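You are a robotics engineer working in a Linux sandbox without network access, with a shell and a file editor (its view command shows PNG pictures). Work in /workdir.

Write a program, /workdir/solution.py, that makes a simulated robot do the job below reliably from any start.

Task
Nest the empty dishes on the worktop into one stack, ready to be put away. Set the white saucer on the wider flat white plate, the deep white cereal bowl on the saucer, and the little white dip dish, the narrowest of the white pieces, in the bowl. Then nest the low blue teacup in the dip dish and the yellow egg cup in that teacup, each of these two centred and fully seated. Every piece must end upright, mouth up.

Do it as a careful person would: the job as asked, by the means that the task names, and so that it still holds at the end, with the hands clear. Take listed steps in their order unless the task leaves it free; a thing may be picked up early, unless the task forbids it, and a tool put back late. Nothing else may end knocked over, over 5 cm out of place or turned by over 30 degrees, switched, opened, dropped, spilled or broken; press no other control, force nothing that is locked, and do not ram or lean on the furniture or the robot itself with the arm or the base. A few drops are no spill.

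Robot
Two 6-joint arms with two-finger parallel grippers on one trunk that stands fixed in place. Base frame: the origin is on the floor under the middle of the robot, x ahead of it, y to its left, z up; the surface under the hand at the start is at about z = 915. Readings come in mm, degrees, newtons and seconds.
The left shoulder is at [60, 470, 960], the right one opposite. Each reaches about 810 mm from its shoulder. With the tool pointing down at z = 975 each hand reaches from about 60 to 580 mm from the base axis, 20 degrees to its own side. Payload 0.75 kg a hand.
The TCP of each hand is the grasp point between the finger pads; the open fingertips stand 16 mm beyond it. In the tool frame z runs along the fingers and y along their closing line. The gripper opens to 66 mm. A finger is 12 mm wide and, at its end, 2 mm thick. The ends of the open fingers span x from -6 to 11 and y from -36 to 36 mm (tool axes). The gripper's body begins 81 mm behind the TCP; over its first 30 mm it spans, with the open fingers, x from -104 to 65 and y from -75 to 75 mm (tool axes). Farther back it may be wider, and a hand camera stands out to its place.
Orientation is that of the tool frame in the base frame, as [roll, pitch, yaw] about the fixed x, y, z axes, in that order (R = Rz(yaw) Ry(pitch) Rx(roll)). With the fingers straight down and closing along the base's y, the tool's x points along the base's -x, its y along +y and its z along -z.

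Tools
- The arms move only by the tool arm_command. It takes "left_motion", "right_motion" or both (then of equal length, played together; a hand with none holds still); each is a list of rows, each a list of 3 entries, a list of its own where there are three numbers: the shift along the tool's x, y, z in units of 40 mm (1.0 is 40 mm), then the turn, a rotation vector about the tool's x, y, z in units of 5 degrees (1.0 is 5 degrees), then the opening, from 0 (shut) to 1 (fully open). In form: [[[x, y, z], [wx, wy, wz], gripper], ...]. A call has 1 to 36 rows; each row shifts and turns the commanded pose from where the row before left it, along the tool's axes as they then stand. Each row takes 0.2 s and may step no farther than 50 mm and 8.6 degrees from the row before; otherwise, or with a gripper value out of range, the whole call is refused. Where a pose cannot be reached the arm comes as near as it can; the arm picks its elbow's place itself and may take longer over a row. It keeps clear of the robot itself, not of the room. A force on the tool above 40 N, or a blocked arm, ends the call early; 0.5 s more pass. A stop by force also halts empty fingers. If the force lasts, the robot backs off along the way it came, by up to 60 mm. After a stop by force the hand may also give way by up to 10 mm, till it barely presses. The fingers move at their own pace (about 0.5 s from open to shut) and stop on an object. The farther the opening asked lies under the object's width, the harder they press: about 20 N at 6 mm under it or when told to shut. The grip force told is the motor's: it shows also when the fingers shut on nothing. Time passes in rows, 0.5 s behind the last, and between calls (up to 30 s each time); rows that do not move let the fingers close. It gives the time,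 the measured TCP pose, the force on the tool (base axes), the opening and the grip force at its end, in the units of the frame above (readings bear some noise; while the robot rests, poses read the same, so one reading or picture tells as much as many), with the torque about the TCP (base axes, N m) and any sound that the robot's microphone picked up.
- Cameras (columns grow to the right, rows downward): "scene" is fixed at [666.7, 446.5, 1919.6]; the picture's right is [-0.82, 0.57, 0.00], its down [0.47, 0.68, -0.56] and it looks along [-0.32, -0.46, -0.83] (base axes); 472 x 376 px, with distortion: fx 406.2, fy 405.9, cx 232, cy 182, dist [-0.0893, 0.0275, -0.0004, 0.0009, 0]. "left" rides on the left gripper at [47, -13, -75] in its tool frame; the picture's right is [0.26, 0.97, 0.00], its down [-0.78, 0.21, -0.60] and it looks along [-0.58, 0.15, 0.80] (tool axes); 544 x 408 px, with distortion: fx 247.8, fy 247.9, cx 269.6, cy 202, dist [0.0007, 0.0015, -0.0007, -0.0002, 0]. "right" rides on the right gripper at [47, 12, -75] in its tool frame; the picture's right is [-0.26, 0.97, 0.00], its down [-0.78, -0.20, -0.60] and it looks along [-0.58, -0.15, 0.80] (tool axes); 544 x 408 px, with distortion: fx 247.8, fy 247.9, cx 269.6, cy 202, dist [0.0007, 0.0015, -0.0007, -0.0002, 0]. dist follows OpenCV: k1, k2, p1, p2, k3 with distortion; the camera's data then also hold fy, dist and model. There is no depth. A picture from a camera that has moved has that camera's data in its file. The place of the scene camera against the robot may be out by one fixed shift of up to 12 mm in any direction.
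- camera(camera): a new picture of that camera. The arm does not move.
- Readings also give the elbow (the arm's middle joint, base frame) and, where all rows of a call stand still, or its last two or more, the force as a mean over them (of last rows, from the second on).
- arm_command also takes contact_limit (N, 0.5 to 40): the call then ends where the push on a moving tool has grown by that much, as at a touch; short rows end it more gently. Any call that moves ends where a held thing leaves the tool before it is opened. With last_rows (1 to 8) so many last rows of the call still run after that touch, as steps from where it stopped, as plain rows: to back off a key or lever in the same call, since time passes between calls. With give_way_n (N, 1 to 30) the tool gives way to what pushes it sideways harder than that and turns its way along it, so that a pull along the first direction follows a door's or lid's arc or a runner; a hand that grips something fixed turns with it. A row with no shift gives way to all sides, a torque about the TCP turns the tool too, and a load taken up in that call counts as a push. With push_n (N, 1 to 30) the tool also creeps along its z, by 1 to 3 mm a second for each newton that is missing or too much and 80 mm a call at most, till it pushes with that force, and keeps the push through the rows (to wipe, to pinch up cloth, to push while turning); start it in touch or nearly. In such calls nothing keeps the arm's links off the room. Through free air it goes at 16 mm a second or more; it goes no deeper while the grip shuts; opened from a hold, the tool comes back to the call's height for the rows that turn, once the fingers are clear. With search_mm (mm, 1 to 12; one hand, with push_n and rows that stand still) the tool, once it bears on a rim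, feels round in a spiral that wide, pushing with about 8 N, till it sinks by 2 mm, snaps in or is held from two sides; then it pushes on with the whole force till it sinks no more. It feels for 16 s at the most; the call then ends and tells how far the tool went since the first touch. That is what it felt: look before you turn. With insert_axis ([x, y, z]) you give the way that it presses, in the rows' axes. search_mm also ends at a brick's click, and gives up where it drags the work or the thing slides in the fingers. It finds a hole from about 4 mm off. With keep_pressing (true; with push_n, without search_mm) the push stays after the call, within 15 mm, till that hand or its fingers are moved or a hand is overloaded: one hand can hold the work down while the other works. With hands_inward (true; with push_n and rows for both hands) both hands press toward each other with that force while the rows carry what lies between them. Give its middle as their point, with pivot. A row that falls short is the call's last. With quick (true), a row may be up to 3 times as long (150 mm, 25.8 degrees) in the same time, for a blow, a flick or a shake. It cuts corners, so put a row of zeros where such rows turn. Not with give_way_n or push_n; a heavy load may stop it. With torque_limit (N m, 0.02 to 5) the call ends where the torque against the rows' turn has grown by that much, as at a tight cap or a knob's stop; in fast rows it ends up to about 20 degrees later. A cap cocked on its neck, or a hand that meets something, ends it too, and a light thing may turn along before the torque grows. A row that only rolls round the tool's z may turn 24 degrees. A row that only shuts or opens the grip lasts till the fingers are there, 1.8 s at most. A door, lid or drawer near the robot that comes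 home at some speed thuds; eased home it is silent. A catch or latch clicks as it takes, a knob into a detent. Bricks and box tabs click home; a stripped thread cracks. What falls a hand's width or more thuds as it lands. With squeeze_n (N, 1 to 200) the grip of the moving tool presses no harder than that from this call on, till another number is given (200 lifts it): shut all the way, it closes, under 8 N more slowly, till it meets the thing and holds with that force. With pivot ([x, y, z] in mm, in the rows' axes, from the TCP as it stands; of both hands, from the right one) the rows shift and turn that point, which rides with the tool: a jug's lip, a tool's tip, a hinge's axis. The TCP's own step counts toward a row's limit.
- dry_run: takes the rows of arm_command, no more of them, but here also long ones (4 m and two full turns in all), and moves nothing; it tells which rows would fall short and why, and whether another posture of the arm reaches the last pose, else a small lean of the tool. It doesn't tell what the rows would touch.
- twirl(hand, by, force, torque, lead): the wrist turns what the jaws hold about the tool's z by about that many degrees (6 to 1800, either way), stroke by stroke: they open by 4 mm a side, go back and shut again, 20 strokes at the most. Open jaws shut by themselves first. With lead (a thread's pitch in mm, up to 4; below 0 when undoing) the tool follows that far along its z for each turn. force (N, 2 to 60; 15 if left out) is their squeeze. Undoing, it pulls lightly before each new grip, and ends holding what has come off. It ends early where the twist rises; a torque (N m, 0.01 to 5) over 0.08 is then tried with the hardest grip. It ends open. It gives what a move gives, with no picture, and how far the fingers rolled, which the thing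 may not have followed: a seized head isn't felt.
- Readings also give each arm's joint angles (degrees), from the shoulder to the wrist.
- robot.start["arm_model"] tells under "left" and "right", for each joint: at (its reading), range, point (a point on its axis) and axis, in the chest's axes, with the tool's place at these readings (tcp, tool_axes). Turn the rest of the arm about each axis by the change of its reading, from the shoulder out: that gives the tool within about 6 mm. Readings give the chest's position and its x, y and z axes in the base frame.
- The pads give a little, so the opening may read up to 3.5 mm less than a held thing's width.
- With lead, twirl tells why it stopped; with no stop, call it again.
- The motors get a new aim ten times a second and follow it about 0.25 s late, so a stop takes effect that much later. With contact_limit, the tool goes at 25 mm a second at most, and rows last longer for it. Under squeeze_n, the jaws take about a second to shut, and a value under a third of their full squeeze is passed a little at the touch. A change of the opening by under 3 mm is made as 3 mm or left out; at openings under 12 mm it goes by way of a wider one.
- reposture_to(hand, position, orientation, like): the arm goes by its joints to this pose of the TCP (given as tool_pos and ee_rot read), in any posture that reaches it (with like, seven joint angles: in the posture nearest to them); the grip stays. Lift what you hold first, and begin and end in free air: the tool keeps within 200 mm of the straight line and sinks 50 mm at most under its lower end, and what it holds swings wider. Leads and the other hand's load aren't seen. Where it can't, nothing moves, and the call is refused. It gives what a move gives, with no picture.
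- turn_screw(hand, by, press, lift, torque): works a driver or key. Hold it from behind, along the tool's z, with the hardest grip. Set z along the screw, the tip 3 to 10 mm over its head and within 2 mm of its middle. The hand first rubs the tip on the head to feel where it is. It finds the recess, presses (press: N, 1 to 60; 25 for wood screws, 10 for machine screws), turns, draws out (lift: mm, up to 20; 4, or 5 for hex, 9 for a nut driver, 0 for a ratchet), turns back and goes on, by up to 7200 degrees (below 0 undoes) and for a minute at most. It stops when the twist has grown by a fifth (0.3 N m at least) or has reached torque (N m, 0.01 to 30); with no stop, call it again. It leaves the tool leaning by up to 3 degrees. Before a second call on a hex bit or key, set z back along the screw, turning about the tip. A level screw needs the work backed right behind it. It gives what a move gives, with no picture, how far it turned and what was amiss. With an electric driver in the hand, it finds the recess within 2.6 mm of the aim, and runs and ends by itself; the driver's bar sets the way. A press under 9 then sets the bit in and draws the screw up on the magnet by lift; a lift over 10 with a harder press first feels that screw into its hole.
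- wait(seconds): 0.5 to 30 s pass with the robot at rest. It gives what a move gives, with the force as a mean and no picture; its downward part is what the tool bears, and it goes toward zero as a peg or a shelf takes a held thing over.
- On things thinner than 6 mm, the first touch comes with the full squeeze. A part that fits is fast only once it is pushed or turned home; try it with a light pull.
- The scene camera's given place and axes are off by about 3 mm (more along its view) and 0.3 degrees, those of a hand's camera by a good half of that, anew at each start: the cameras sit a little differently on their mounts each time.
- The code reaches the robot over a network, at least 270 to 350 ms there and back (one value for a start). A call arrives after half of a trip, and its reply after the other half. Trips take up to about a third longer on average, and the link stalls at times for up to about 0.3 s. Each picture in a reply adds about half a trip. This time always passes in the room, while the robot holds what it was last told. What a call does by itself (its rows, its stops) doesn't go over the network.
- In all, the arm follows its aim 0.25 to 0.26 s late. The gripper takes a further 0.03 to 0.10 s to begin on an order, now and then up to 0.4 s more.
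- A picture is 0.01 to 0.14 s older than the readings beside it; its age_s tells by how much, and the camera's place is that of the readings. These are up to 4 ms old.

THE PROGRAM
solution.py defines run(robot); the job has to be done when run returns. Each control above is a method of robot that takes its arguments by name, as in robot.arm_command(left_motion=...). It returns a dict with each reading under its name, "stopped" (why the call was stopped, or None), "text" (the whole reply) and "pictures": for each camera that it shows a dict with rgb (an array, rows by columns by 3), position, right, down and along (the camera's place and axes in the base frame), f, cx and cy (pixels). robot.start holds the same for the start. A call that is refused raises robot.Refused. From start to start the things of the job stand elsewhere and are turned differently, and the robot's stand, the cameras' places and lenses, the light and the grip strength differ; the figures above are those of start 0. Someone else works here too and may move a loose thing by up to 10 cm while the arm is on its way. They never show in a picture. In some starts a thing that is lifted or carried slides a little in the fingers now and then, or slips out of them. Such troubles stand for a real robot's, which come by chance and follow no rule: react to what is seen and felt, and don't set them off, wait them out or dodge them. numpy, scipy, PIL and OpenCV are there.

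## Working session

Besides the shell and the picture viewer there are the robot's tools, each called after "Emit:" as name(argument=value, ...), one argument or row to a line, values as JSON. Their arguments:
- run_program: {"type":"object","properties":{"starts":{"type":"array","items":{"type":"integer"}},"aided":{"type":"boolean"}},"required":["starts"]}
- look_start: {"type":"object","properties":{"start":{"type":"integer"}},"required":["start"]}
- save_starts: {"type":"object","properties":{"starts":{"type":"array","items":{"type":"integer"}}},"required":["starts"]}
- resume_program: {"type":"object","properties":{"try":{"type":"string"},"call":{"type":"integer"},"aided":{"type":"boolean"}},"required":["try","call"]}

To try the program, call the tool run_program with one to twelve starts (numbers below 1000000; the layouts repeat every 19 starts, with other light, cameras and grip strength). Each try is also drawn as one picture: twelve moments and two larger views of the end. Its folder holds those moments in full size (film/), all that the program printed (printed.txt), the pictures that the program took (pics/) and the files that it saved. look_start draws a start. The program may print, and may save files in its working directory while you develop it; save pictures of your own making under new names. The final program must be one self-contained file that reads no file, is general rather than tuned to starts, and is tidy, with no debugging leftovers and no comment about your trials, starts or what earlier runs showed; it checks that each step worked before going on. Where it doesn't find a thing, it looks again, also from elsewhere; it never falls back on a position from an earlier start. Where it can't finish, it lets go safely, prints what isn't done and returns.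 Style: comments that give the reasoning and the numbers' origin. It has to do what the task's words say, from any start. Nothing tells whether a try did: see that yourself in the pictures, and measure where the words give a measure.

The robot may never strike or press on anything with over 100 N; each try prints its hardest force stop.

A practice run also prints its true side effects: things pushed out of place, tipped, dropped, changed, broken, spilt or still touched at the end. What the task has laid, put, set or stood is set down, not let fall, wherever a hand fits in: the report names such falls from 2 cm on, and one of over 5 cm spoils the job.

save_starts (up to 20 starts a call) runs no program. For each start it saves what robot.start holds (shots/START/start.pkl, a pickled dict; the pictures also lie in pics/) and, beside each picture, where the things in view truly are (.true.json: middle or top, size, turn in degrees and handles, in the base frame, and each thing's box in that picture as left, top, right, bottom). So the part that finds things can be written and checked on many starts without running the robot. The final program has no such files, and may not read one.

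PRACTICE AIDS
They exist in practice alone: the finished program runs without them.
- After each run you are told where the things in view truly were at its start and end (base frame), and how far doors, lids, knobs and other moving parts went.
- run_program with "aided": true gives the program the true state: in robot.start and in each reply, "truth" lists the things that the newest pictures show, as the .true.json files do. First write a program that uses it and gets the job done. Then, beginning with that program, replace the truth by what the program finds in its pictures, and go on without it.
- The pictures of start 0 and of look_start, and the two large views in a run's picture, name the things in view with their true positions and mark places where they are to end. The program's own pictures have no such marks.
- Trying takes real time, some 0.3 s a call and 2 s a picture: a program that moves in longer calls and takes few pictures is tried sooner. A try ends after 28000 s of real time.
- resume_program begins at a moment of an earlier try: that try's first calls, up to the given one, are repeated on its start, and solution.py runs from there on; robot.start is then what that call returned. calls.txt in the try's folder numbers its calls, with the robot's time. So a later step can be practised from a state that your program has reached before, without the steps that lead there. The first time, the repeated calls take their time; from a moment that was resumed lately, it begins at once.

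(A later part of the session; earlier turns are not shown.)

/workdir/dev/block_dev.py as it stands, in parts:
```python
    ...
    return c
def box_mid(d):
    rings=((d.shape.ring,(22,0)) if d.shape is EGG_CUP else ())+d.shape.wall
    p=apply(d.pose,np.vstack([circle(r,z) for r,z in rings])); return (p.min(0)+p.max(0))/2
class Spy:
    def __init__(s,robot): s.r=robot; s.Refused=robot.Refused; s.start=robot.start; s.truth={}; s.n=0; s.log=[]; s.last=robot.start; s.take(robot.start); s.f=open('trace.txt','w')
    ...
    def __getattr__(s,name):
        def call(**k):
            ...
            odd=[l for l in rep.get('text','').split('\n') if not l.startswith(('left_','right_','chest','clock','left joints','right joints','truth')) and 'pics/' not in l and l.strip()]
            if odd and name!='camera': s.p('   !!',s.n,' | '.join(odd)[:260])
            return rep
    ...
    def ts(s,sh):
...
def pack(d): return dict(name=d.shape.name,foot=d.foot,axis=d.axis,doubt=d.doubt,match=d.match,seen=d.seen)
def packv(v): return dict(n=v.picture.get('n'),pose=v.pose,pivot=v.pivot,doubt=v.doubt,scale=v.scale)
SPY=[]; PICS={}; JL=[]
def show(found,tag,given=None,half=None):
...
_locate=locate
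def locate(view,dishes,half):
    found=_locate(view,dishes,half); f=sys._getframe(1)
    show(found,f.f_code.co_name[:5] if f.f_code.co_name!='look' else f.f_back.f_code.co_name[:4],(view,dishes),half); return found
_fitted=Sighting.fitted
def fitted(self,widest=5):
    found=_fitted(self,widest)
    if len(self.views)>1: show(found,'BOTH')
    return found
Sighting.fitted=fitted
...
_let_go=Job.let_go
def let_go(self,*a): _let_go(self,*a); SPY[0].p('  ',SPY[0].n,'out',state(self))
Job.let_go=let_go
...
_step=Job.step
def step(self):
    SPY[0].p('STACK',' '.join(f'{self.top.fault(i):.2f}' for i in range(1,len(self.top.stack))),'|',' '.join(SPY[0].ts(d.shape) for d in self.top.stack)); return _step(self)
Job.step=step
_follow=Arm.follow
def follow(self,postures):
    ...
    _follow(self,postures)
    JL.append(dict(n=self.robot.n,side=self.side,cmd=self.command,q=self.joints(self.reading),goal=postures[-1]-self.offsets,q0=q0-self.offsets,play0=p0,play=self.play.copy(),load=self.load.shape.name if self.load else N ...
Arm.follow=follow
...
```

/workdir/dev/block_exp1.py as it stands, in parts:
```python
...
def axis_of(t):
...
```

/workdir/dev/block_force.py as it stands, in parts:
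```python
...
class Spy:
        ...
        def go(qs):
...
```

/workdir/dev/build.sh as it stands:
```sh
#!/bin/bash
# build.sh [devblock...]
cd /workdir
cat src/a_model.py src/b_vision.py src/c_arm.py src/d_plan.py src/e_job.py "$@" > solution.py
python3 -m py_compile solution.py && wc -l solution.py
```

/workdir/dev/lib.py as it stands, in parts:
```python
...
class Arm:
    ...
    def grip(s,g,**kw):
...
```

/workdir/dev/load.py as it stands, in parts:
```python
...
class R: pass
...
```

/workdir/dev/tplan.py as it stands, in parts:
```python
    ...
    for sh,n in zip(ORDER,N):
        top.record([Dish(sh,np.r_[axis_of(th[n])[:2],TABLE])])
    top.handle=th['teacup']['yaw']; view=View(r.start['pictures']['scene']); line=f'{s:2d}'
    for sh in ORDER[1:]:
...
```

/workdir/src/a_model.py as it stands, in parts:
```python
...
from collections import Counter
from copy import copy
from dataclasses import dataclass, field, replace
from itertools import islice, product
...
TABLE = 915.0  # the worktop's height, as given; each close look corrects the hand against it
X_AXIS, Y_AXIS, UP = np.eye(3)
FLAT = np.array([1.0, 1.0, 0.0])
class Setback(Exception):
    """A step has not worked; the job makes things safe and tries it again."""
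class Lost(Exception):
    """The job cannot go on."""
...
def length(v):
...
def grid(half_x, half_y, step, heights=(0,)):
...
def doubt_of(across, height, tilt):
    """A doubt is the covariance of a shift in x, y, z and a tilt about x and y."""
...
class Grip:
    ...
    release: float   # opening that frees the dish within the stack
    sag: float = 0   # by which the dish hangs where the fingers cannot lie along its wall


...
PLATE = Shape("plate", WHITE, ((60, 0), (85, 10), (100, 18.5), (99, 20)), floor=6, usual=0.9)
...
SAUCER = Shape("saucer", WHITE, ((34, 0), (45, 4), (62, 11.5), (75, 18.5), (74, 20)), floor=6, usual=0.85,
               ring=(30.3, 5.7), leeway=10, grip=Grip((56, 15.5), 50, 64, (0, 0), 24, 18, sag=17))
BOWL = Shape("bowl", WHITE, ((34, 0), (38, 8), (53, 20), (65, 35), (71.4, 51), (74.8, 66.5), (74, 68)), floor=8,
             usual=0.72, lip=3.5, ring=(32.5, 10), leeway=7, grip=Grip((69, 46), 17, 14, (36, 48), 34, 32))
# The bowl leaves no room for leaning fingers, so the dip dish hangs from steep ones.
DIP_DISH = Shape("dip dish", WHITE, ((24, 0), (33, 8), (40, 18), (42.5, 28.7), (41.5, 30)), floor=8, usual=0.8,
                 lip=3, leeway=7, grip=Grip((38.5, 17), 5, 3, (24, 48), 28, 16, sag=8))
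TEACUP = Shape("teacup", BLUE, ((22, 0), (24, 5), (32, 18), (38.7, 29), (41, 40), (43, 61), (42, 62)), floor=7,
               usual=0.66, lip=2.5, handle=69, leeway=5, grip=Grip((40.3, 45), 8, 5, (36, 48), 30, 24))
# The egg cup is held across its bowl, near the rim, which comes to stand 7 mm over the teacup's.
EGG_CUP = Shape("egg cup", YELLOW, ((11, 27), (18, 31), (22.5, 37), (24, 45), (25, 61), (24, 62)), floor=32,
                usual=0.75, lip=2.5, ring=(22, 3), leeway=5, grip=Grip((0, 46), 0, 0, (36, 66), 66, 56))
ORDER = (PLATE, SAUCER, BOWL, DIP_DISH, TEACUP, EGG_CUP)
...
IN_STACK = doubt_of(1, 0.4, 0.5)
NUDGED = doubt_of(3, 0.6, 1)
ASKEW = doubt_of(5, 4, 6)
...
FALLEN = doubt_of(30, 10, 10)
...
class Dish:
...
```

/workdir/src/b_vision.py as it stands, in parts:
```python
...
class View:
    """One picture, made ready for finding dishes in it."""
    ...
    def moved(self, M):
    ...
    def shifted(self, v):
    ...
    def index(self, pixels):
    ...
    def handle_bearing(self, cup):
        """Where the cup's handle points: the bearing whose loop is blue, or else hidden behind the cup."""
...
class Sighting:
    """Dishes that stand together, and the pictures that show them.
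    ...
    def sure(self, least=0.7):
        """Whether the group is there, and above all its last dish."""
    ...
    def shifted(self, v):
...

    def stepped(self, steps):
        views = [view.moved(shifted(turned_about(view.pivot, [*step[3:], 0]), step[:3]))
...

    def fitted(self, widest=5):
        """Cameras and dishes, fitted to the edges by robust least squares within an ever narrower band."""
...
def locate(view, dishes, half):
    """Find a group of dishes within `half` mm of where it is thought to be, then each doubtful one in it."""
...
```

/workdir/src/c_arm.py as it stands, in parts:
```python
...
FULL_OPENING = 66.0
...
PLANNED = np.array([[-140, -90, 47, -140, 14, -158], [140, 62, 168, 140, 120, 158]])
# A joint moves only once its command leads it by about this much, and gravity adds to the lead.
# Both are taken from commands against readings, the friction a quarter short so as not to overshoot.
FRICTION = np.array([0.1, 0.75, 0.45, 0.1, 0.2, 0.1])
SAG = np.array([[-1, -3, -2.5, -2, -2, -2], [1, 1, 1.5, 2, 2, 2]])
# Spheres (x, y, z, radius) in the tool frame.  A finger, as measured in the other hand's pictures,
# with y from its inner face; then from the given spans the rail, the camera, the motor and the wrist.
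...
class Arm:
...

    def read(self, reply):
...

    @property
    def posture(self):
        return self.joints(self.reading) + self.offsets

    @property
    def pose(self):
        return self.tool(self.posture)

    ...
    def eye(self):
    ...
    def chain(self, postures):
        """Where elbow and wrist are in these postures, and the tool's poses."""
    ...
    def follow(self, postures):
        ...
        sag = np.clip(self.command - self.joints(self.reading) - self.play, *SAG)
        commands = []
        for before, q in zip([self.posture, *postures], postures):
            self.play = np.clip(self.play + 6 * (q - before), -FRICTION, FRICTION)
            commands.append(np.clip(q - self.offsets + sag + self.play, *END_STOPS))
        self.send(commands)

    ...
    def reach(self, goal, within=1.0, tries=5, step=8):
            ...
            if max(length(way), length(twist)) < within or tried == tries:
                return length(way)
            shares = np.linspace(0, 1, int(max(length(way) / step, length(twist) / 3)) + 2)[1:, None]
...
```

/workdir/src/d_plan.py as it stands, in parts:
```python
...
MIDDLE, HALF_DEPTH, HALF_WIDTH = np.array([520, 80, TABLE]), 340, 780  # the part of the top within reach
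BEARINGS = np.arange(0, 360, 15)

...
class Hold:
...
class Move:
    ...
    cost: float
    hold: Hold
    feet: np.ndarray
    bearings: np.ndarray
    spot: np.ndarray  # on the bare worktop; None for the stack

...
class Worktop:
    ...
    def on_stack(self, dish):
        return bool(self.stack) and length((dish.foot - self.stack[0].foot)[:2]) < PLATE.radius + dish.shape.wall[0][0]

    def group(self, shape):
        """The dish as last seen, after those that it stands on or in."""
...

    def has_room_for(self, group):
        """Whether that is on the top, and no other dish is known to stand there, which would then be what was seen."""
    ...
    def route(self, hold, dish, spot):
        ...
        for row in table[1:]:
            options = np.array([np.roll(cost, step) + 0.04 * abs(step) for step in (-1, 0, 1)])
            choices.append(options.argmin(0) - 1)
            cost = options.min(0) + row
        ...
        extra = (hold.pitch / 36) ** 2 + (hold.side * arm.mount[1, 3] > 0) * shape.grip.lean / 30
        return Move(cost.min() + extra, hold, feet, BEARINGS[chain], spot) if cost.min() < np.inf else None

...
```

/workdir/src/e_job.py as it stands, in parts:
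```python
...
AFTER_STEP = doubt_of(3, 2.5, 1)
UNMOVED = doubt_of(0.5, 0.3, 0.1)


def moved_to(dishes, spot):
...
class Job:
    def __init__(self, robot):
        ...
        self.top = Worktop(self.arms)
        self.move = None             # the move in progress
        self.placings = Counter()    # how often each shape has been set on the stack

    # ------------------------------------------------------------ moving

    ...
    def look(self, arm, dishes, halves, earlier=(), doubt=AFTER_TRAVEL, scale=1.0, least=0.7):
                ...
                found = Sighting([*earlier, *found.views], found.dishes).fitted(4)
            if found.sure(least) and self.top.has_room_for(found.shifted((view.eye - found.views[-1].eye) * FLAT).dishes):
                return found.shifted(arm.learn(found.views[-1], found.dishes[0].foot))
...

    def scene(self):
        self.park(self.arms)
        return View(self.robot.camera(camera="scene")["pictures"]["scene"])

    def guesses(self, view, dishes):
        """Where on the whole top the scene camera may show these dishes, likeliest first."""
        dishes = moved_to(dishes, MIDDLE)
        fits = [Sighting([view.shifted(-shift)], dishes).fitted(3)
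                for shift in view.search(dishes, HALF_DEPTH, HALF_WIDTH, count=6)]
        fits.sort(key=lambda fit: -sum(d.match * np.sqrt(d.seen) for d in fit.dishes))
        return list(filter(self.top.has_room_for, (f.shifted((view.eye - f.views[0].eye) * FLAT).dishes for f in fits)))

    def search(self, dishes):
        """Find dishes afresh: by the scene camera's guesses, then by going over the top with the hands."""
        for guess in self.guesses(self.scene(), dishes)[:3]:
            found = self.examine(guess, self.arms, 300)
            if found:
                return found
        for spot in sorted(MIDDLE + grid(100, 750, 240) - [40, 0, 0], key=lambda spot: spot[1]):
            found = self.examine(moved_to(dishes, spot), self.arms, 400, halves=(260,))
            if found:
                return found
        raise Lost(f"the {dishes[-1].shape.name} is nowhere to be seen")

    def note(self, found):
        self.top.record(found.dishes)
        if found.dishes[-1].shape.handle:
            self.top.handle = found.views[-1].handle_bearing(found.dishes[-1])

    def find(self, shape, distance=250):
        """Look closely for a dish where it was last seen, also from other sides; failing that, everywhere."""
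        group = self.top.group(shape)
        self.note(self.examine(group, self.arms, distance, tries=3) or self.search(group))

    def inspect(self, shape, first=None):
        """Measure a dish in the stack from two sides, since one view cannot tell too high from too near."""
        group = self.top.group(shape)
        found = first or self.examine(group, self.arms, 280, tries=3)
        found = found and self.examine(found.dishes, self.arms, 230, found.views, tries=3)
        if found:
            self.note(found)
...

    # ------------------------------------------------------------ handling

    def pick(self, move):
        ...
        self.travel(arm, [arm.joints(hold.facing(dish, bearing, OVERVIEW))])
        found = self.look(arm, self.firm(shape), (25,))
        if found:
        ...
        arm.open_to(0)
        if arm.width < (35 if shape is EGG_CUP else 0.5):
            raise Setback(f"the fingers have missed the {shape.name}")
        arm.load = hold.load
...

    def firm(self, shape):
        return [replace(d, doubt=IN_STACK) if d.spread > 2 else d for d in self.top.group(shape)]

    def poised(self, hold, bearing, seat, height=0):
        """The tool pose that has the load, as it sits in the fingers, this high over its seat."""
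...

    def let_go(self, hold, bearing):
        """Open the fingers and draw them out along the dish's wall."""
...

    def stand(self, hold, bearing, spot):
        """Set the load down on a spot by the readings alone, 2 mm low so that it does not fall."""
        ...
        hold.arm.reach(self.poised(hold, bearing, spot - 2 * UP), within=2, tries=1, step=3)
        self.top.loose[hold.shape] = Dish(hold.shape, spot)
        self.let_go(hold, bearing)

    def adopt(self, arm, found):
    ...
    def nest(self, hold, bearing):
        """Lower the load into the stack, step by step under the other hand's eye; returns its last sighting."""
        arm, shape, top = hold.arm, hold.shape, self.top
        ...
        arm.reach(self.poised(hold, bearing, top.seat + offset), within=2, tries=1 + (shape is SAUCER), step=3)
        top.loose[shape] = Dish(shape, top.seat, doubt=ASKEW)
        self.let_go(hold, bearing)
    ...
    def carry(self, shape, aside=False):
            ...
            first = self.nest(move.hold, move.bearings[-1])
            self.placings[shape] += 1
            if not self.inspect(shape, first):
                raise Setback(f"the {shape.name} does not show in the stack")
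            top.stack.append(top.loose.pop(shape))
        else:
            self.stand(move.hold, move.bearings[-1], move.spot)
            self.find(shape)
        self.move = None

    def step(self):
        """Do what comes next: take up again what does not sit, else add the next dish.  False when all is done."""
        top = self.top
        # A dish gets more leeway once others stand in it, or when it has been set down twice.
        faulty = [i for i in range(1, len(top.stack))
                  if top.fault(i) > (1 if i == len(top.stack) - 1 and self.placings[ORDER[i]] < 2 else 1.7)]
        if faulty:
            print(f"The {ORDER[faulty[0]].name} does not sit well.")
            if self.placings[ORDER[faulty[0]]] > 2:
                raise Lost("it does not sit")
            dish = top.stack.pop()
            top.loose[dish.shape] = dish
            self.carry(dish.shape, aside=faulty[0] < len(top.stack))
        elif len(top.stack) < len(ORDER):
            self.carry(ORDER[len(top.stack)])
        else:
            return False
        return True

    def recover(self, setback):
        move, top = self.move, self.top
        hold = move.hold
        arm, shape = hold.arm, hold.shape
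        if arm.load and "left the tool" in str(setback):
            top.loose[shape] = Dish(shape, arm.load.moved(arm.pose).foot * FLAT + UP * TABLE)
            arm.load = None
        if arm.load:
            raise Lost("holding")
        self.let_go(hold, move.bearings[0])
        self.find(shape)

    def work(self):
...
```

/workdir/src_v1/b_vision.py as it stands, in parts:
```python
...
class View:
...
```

View /workdir/dev/v.png

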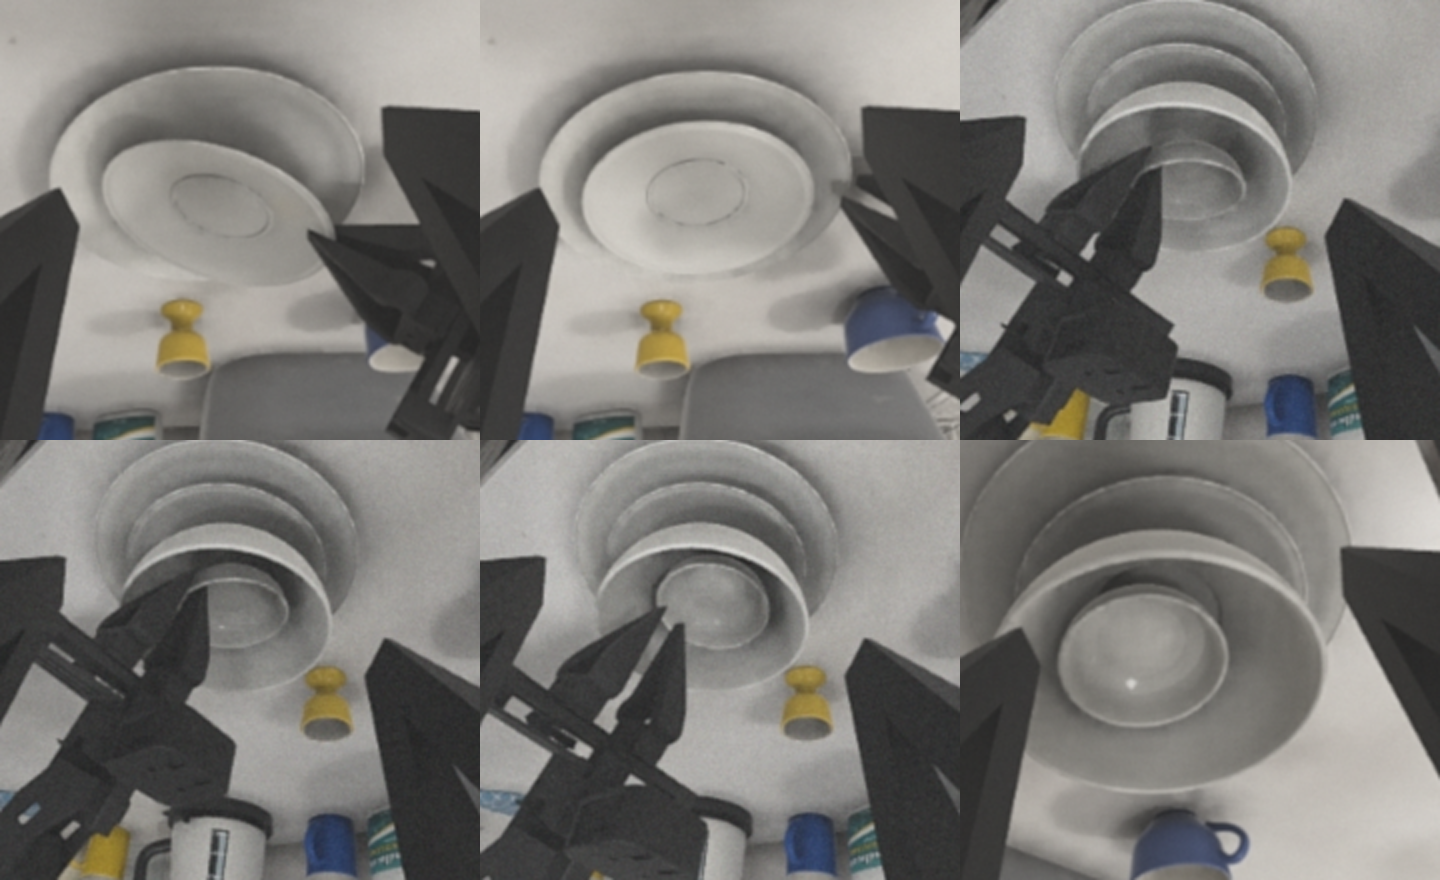

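```bash
cd /workdir; python3 - <<'E'
p='src/c_arm.py'; s=open(p).read()
s=s.replace('''# A joint moves only once its command leads it by about this much, and gravity adds to the lead.
# Both are taken from commands against readings, the friction a quarter short so as not to overshoot.
FRICTION = np.array([0.1, 0.75, 0.45, 0.1, 0.2, 0.1])
''','''# A joint moves only once its command leads it by about this much, and gravity adds to the lead.
# Both are taken from commands against readings, the friction a quarter short so as not to overshoot.
FRICTION = np.array([0.1, 0.1, 0.5, 0.1, 0.25, 0.1])
FRICTION_BY_REACH = np.array([0, 0.002, 0, 0, 0, 0])  # the shoulder's grows with its load: per mm out to the wrist
''')
s=s.replace('''        commands = []
        for before, q in zip([self.posture, *postures], postures):
            self.play = np.clip(self.play + 6 * (q - before), -FRICTION, FRICTION)
''','''        commands = []
        for before, q in zip([self.posture, *postures], postures):
            friction = FRICTION + FRICTION_BY_REACH * length((self.chain(q)[1] - self.shoulder) * FLAT)
            self.play = np.clip(self.play + 6 * (q - before), -friction, friction)
''')
open(p,'w').write(s)

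p='src/d_plan.py'; s=open(p).read()
s=s.replace("BEARINGS = np.arange(0, 360, 15)","BEARINGS = np.arange(0, 360, 10)")
s=s.replace('''for step in (-1, 0, 1)])
            choices.append(options.argmin(0) - 1)''','''for step in range(-2, 3)])
            choices.append(options.argmin(0) - 2)''').replace("0.04 * abs(step)","0.025 * step ** 2")
s=s.replace('''    hold: Hold
    feet: np.ndarray
''','''    hold: Hold
    origin: np.ndarray
    feet: np.ndarray
''').replace("Move(cost.min() + extra, hold, feet, BEARINGS[chain], spot)","Move(cost.min() + extra, hold, dish.foot, feet, BEARINGS[chain], spot)")
a=s.index('    def group(self'); b=s.index('    def has_room_for')
s=s[:a]+'''    def group(self, shape, doubt=None):
        """The dish as last seen, after those that it stands on or in; for the plate, the whole stack."""
        if shape is PLATE:
            return self.seated(doubt if doubt is not None else NUDGED)
        dish = self.loose[shape]
        if not self.on_stack(dish):
            return [Dish(shape, dish.foot * FLAT + UP * TABLE)]
        return [*self.seated(NUDGED), dish] if doubt is None else [*self.seated(doubt), replace(dish, doubt=doubt)]

    def whereabouts(self, shape):
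        """The groups to look for, likeliest first: a dish may have dropped into the stack, or off it."""
        group = self.group(shape)
        if shape is PLATE:
            return [group[:count] for count in range(len(group), 0, -1)]
        alone = [Dish(shape, group[-1].foot * FLAT + UP * TABLE)]
        inside = [*self.seated(NUDGED), Dish(shape, self.seat, doubt=FALLEN)]
        return [group] + [inside] * (shape is self.next and len(self.stack) > 1) + [alone] * (len(group) > 1)

    def record(self, group):
        """Note where a group of dishes has been seen."""
        if group[0].shape is PLATE:
            count = max(len(self.stack), 1)
            self.loose.update({dish.shape: dish for dish in self.stack[len(group):]})
            self.stack, group = group[:count], group[count:]
        self.loose.update({dish.shape: dish for dish in group})

'''+s[b:]
s=s.replace('''    @property
    def seat(self):''','''    @property
    def next(self):
        return ORDER[len(self.stack)] if len(self.stack) < len(ORDER) else None

    @property
    def seat(self):''')
s=s.replace("return bool(self.stack) and length(","return length(")
open(p,'w').write(s)

p='src/e_job.py'; s=open(p).read()
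s=s.replace('''        self.move = None             # the move in progress
        self.placings = Counter()    # how often each shape has been set on the stack
''','''        self.move = None           # the move in progress
        self.unsure = []           # the shapes that have to be looked at before anything more is carried
        self.placings = Counter()  # how often each shape has been set on the stack
''')
a=s.index('    def scene(self)'); b=s.index('    # ------------------------------------------------------------ handling')
s=s[:a]+'''    def scene(self):
        self.park(self.arms)
        return View(self.robot.camera(camera="scene")["pictures"]["scene"])

    def guesses(self, view, dishes):
        """Where on the whole top the scene camera may show these dishes, likeliest first."""
        dishes = moved_to(dishes, MIDDLE)
        fits = [Sighting([view.shifted(-shift)], dishes).fitted(3)
                for shift in view.search(dishes, HALF_DEPTH, HALF_WIDTH, count=6)]
        fits.sort(key=lambda fit: -sum(d.match * np.sqrt(d.seen) for d in fit.dishes))
        return list(filter(self.top.has_room_for, (fit.as_from(view) for fit in fits)))

    def survey(self):
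        """Guess where all the dishes are, to have each looked at before anything is carried among them."""
        view = self.scene()
        # The cups go first: their colour makes them sure, and the dip dish has the teacup's rim.
        for shape in (TEACUP, EGG_CUP, PLATE, BOWL, SAUCER, DIP_DISH):
            dishes = [Dish(shape, MIDDLE)]
            self.top.record([*self.guesses(view, dishes), dishes][0])
        self.unsure = sorted(ORDER, key=lambda shape: -self.top.group(shape)[0].foot[1])

    def glance(self):
        """Check by the scene camera that nobody has shifted a dish, and follow any that has been."""
        view = self.scene()
        for shape in (PLATE, *self.top.loose):
            group = self.top.group(shape, IN_STACK)
            if group[0].shape is shape:
                here = locate(view, group, 30)
                if here.dishes[-1].seen > 0.5 and not here.sure(0.6):
                    near = locate(view, group, 140)
                    if near.sure() and near.rating > here.rating + 0.25 and self.top.has_room_for(near.as_from(view)):
                        self.top.record(near.as_from(view))
                        self.unsure.append(shape)
        return view

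    def search(self, dishes):
        """Find dishes afresh: by the scene camera's guesses, then by going over the top with the hands."""
        for guess in self.guesses(self.scene(), dishes)[:3]:
            found = self.examine(guess, self.arms, 300)
            if found:
                return found
        for spot in sorted(MIDDLE + grid(100, 750, 240) - [40, 0, 0], key=lambda spot: spot[1]):
            found = self.examine(moved_to(dishes, spot), self.arms, 400, halves=(260,))
            if found:
                return found
        raise Lost(f"the {dishes[-1].shape.name} is nowhere to be seen")

    def find(self, shape):
        """Look closely for a dish where it may be, also from other sides; failing that, everywhere."""
        top, groups = self.top, self.top.whereabouts(shape)
        found = next(filter(None, (self.examine(group, self.arms, 280, tries=2) for group in groups)), None)
        found = found or self.search(next(group for group in groups if group[0].shape is shape))
        if len(found.dishes) > 1:  # one view cannot tell too high from too near
            found = self.examine(found.dishes, self.arms, 230, found.views, tries=3) or found
        if shape is PLATE:
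            self.unsure += [dish.shape for dish in top.stack[len(found.dishes):]]
        top.record(found.dishes)
        top.places.append(found.dishes[0])
        if shape.handle:
            top.handle = found.views[-1].handle_bearing(found.dishes[-1])
        if shape is top.next and len(found.dishes) > 1:
            top.stack.append(top.loose.pop(shape))

'''+s[b:]
s=s.replace("self.top.has_room_for(found.shifted((view.eye - found.views[-1].eye) * FLAT).dishes)","self.top.has_room_for(found.as_from(view))")
s=s.replace("self.firm(shape)","top.group(shape, IN_STACK)")
a=s.index('    def firm(self'); b=s.index('    def poised')
s=s[:a]+s[b:]
s=s.replace('''        if arm.width < (35 if shape is EGG_CUP else 0.5):
            raise''','''        if arm.width < shape.grip.least:
            raise''')
s=s.replace('''        self.top.loose[hold.shape] = Dish(hold.shape, spot)
        self.let_go(hold, bearing)
''','''        self.let_go(hold, bearing, spot)
''')
a=s.index('    def let_go(self'); b=s.index('    def stand(self')
s=s[:a]+'''    def let_go(self, hold, bearing, spot, doubt=ASKEW):
        """Open the fingers and draw them out along the dish's wall, which ends the move."""
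        arm, dish = hold.arm, Dish(hold.shape, spot, doubt=doubt)
        arm.load, self.top.loose[hold.shape] = None, dish
        arm.open_to(max(hold.shape.grip.release, arm.opening), 2)
        way_out = (hold.on(dish, bearing, STANDOFF) - hold.on(dish, bearing))[:3, 3]
        arm.reach(shifted(arm.pose, way_out), within=10, tries=2, step=5)
        arm.opening, self.move = FULL_OPENING, None
        self.unsure.append(hold.shape)

'''+s[b:]
s=s.replace("under the other hand's eye; returns its last sighting.","under the other hand's eye.")
a=s.index('        top.loose[shape] = Dish(shape, top.seat, doubt=ASKEW)')
s=s[:a]+'''        self.placings[shape] += 1
        self.let_go(hold, bearing, top.seat)

    def carry(self, shape, aside=False):
        """Take a loose dish to the stack, or else to a bare spot on the way there."""
        top, view = self.top, self.glance()
        if self.unsure:
            return
        move = None if aside else top.plan(top.loose[shape])
        move = self.move = move or top.relay(top.loose[shape], view)
        if not move:
            raise Lost(f"no arm can bring the {shape.name} to the stack")
        self.pick(move)
        self.glance()
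        if PLATE in self.unsure:
            raise Setback("the stack has been shifted")
        self.travel(move.hold.arm, move.postures)
        if move.spot is None:
            self.nest(move.hold, move.bearings[-1])
        else:
            self.stand(move.hold, move.bearings[-1], move.spot)

    def abandon(self, move):
        """End a move that has gone wrong: put the dish back if it is still held, and draw the hand out."""
        hold, top = move.hold, self.top
        arm, shape = hold.arm, hold.shape
        arm.send()
        self.unsure.append(PLATE)
        if not arm.load:
            self.let_go(hold, move.bearings[0], top.loose[shape].foot)
            return
        foot = arm.load.moved(arm.pose).foot
        passed = length((move.feet - foot) * FLAT).argmin()
        if arm.width < shape.grip.least:
            self.let_go(hold, move.bearings[passed], np.r_[foot[:2], min(foot[2], top.seat[2])], FALLEN)
        else:
            arm.reach(shifted(arm.pose, UP * max(move.feet[passed, 2] - foot[2], 0)), within=8, tries=2, step=5)
            self.travel(arm, move.postures[passed::-1])
            self.stand(hold, move.bearings[0], move.origin)

    def step(self):
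        """Do what comes next: clear up what is open, take up again what does not sit, add the next dish.

        Returns False when all is done.
        """
        top = self.top
        # A dish gets more leeway once others stand in it, or when it has been set down twice.
        faulty = [i for i in range(1, len(top.stack))
                  if top.fault(i) > (1 if i == len(top.stack) - 1 and self.placings[ORDER[i]] < 2 else 1.7)]
        if self.move:
            self.abandon(self.move)
        elif self.unsure:
            shape = self.unsure[0]
            if shape is PLATE or shape in top.loose:
                self.find(shape)
            self.unsure = [other for other in self.unsure if other is not shape]
        elif faulty:
            print(f"The {ORDER[faulty[0]].name} does not sit well.")
            if self.placings[ORDER[faulty[0]]] > 3:
                raise Lost(f"the {ORDER[faulty[0]].name} will not sit")
            dish = top.stack.pop()
            top.loose[dish.shape] = dish
            self.carry(dish.shape, aside=faulty[0] < len(top.stack))
        elif top.next:
            self.carry(top.next)
        else:
            self.park(self.arms)
            return False
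        return True

    def work(self):
        for _ in range(MOST_SETBACKS):
            try:
                if not self.top.stack:
                    self.survey()
                while self.step():
                    pass
                return
            except Setback as setback:
                print("Trying again:", setback)
        raise Lost("too much has gone wrong")

    def give_up(self):
        """Put back what is held and take the hands away, as far as the arms will go."""
        for _ in range(3):
            with suppress(Setback, self.robot.Refused):
                if self.move:
                    self.abandon(self.move)
                self.park(self.arms)
                return


def run(robot):
    job = Job(robot)
    try:
        job.work()
        print("All six dishes are nested.")
    except (Lost, robot.Refused) as reason:
        job.give_up()
        print(f"Not finished: {reason}.  Not in the stack:", ", ".join(s.name for s in ORDER[len(job.top.stack):]) or "none")
'''
s=s.replace('''UNMOVED = doubt_of(0.5, 0.3, 0.1)
''','''UNMOVED = doubt_of(0.5, 0.3, 0.1)
MOST_SETBACKS = 12
''')
open(p,'w').write(s)

p='src/a_model.py'; s=open(p).read()
s=s.replace("from copy import copy\n","from contextlib import suppress\nfrom copy import copy\n")
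s=s.replace('''    sag: float = 0   # by which''','''    least: float     # a narrower grip has lost the dish
    sag: float = 0   # by which''')
s=s.replace("24, 18, sag=17","24, 15, 0.3, sag=20").replace("(36, 48), 34, 32))","(36, 48), 34, 32, 1))").replace("28, 16, sag=8","28, 18, 1, sag=10").replace("30, 24))","30, 24, 1))").replace("66, 56))","66, 56, 35))").replace("(36, 66)","(36, 68)")
open(p,'w').write(s)

p='src/b_vision.py'; s=open(p).read()
s=s.replace('''    def stepped(self, steps):''','''    def as_from(self, view):
        """The dishes, where they are if the last camera stands where it was thought to."""
        return self.shifted((view.eye - self.views[-1].eye) * FLAT).dishes

    def stepped(self, steps):''')
open(p,'w').write(s)

p='dev/block_dev.py'; s=open(p).read()
a=s.index('def box_mid'); b=s.index('class Spy')
s=s[:a]+'def box_mid(d): return d.middle\n'+s[b:]
s=s.replace("    found=_locate(view,dishes,half); f=sys._getframe(1)\n","""    found=_locate(view,dishes,half); f=sys._getframe(1)
    if f.f_code.co_name=='glance':
        d=found.as_from(view)[-1]; R=SPY[0]; view.picture['n']=R.n; PICS[R.n]=view.picture
        R.log.append(dict(n=R.n,tag='glance',views=[packv(v) for v in found.views],found=[pack(x) for x in found.dishes],truth=dict(R.truth),half=half,given=(packv(view),[pack(x) for x in dishes])))
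        if half>100 or not found.sure(0.6): R.p(f'  {R.n} glance{half} {d.shape.name[:3]} {found.rating:.2f} {d.match:.2f}/{d.seen:.1f} est{d.foot[:2]} true{R.ts(d.shape)}')
        return found
""")
s=s.replace("show(found,f.f_code.co_name[:5] if f.f_code.co_name!='look' else f.f_back.f_code.co_name[:4]","show(found,f.f_code.co_name[:5] if f.f_code.co_name!='look' else f.f_back.f_code.co_name[:4]")
s=s.replace("    SPY[0].p('STACK',","    if not self.unsure and not self.move: SPY[0].p('STACK',").replace("for d in self.top.stack)); return _step(self)","for d in self.top.stack))\n    return _step(self)")
s=s.replace("offsets=self.offsets,fn=","F=self.robot.last.get(self.side+'_ft_force'),offsets=self.offsets,fn=")
s=s.replace("def let_go(self,*a): _let_go","def let_go(self,*a): _let_go")
open(p,'w').write(s)
p='dev/tplan.py'; s=open(p).read()
s=s.replace("        top.record([Dish(sh,np.r_[axis_of(th[n])[:2],TABLE])])\n","        top.places.append(Dish(sh,np.r_[axis_of(th[n])[:2],TABLE])); top.record(top.places[-1:])\n")
open(p,'w').write(s)
E
cd dev; (timeout 570 python3 tplan.py 0 1 2 3 4 5 6 7 8 > /tmp/a.txt & timeout 570 python3 tplan.py 9 10 11 12 13 14 15 16 17 18 > /tmp/b.txt; wait); cat /tmp/a.txt /tmp/b.txt | sed 's/ w[0-9,]* [0-9]* / /g'
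```

```text
 0 |l0 140>90 2.4 e88 |r0 220>260 0.3 e115 |r-12 270>280 0.6 e108 |l-36 100>50 4.1 e56 |r-36 110>130 2.3 e116 1s
 1 |l0 120>100 0.6 e126 |r0 220>260 0.6 e81 |r-24 280>300 1.1 e77 |l-24 130>90 1.2 e92 (r-60 4.7 320,-345) |r-36 120>140 1.4 e79 5s
 2 |l0 190>150 2.4 e101 |r0 260>260 0.4 e78 |r-24 240>290 1.1 e78 |l-36 100>60 1.7 e77 (r-60 3.8 320,-345) |r-36 120>130 1.3 e80 6s
 3 |l0 120>100 0.7 e93 |r-12 250>250 0.8 e65 |r-24 250>280 3.8 e53 |l-36 100>70 1.7 e72 (r-60 6.1 370,-320) |r-36 130>140 3.3 e58 4s
 4 |l0 140>100 0.7 e100 |r-12 250>250 0.7 e67 |r-24 140>160 6.0 e53 |l-36 120>70 1.8 e80 (r-60 5.7 370,-370) |r-36 120>140 3.1 e60 5s
 5 |l0 100>100 0.5 e137 |r-12 270>270 0.7 e68 (r-36 2.2 320,-70) |l-24 200>190 1.7 e111 |l-12 200>200 0.8 e94 (r-48 4.1 320,-70) |l-36 50>40 1.5 e112 9s
 6 |r0 250>280 2.1 e89 |r0 240>250 0.5 e79 |r-24 240>290 1.3 e75 |l-36 100>60 1.6 e80 (r-68 8.7 320,-295) |r-36 140>140 1.3 e78 5s
 7 |l0 150>110 1.6 e89 |r0 260>260 0.3 e91 |r-12 150>150 0.8 e79 |l-36 100>60 4.3 e48 (r-48 3.7 345,-370) |r-24 120>120 0.7 e82 6s
 8 |l0 130>120 1.4 e84 |r0 250>250 0.4 e77 |r-24 240>280 1.3 e76 (l-36 1.7 345,80) |r-36 330>310 1.7 e81 |r-36 300>300 1.5 e78 35s
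 9 |r0 220>190 2.5 e122 |r0 250>250 0.3 e91 |r-12 140>140 0.9 e80 (r-48 4.4 320,-395) |r-12 270>270 0.4 e81 (r-68 9.6 320,-345) |r-24 300>300 0.7 e84 10s
10 |l0 110>100 0.8 e97 |r0 260>260 0.3 e101 |r-12 280>280 0.6 e92 |l-36 100>60 2.8 e65 |r-36 110>130 1.5 e103 1s
11 |r0 260>260 1.3 e110 |r0 240>250 0.4 e87 |r-24 240>290 1.1 e84 |l-36 260>190 5.8 e64 |r-36 290>310 2.1 e87 1s
12 |l0 180>140 3.9 e56 |r0 240>240 0.4 e76 |r-24 240>270 1.8 e74 (l-48 3.1 370,5) |r-24 290>270 1.5 e71 (r-60 5.0 370,-370) |r-36 300>300 1.3 e77 9s
13 |l0 100>100 0.5 e123 |r0 230>260 0.7 e71 |r-24 150>180 2.5 e67 |l-24 230>210 1.2 e87 |l-36 240>230 2.9 e96 1s
14 |l0 130>100 0.7 e101 |r0 220>250 0.4 e93 |r-12 150>180 0.9 e79 |l-36 100>60 1.8 e74 (r-48 3.8 320,-395) |r-24 120>130 0.8 e78 6s
15 |l0 120>100 0.6 e120 |r0 220>260 0.7 e70 |r-24 270>290 3.2 e66 |l-12 200>180 1.0 e78 (r-68 8.8 320,-345) |r-36 120>150 1.8 e70 4s
16 |l0 140>100 0.7 e115 |r0 260>260 0.5 e73 |r-24 240>290 1.8 e70 |l-24 200>200 1.4 e79 (r-60 5.7 320,-345) |r-36 300>330 1.5 e74 5s
17 |l0 130>120 2.0 e120 |r-36 270>290 3.7 e49 (r-36 1.5 320,5) |l-12 80>90 0.9 e76 |l-24 220>220 1.2 e79 (r-68 8.3 320,80) |l-24 230>230 1.0 e76 9s
18 |l0 170>140 0.6 e155 |l0 100>120 0.3 e125 |l-24 200>220 1.1 e132 |l-24 130>100 0.8 e128 |l-36 70>70 1.3 e132 1s
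```

```bash
cd /workdir; python3 - <<'E'
p='src/e_job.py'; s=open(p).read()
a=s.index('        if not arm.load:\n            self.let_go(hold, move.bearings[0]'); b=s.index('    def step(self')
s=s[:a]+'''        foot = (arm.load.moved(arm.pose) if arm.load else top.loose[shape]).foot
        passed = length((move.feet - foot) * FLAT).argmin()
        if arm.load and arm.width >= shape.grip.least:
            arm.reach(shifted(arm.pose, UP * max(move.feet[passed, 2] - foot[2], 0)), within=8, tries=2, step=5)
            self.travel(arm, move.postures[passed::-1])
            self.stand(hold, move.bearings[0], move.origin)
        else:
            self.let_go(hold, move.bearings[passed], np.r_[foot[:2], min(foot[2], top.seat[2])], FALLEN)

'''+s[b:]
open(p,'w').write(s)
p='dev/block_dev.py'; s=open(p).read()
s=s.replace("if odd and name!='camera': s.p('   !!',s.n,' | '.join(odd)[:260])","if odd and name!='camera': s.p('   !!',s.n,' | '.join(odd)[:200],rep.get('left_grip_width'),rep.get('right_grip_width'))")
open(p,'w').write(s)
E
dev/build.sh dev/block_dev.py
```

```text
1482 solution.py
```

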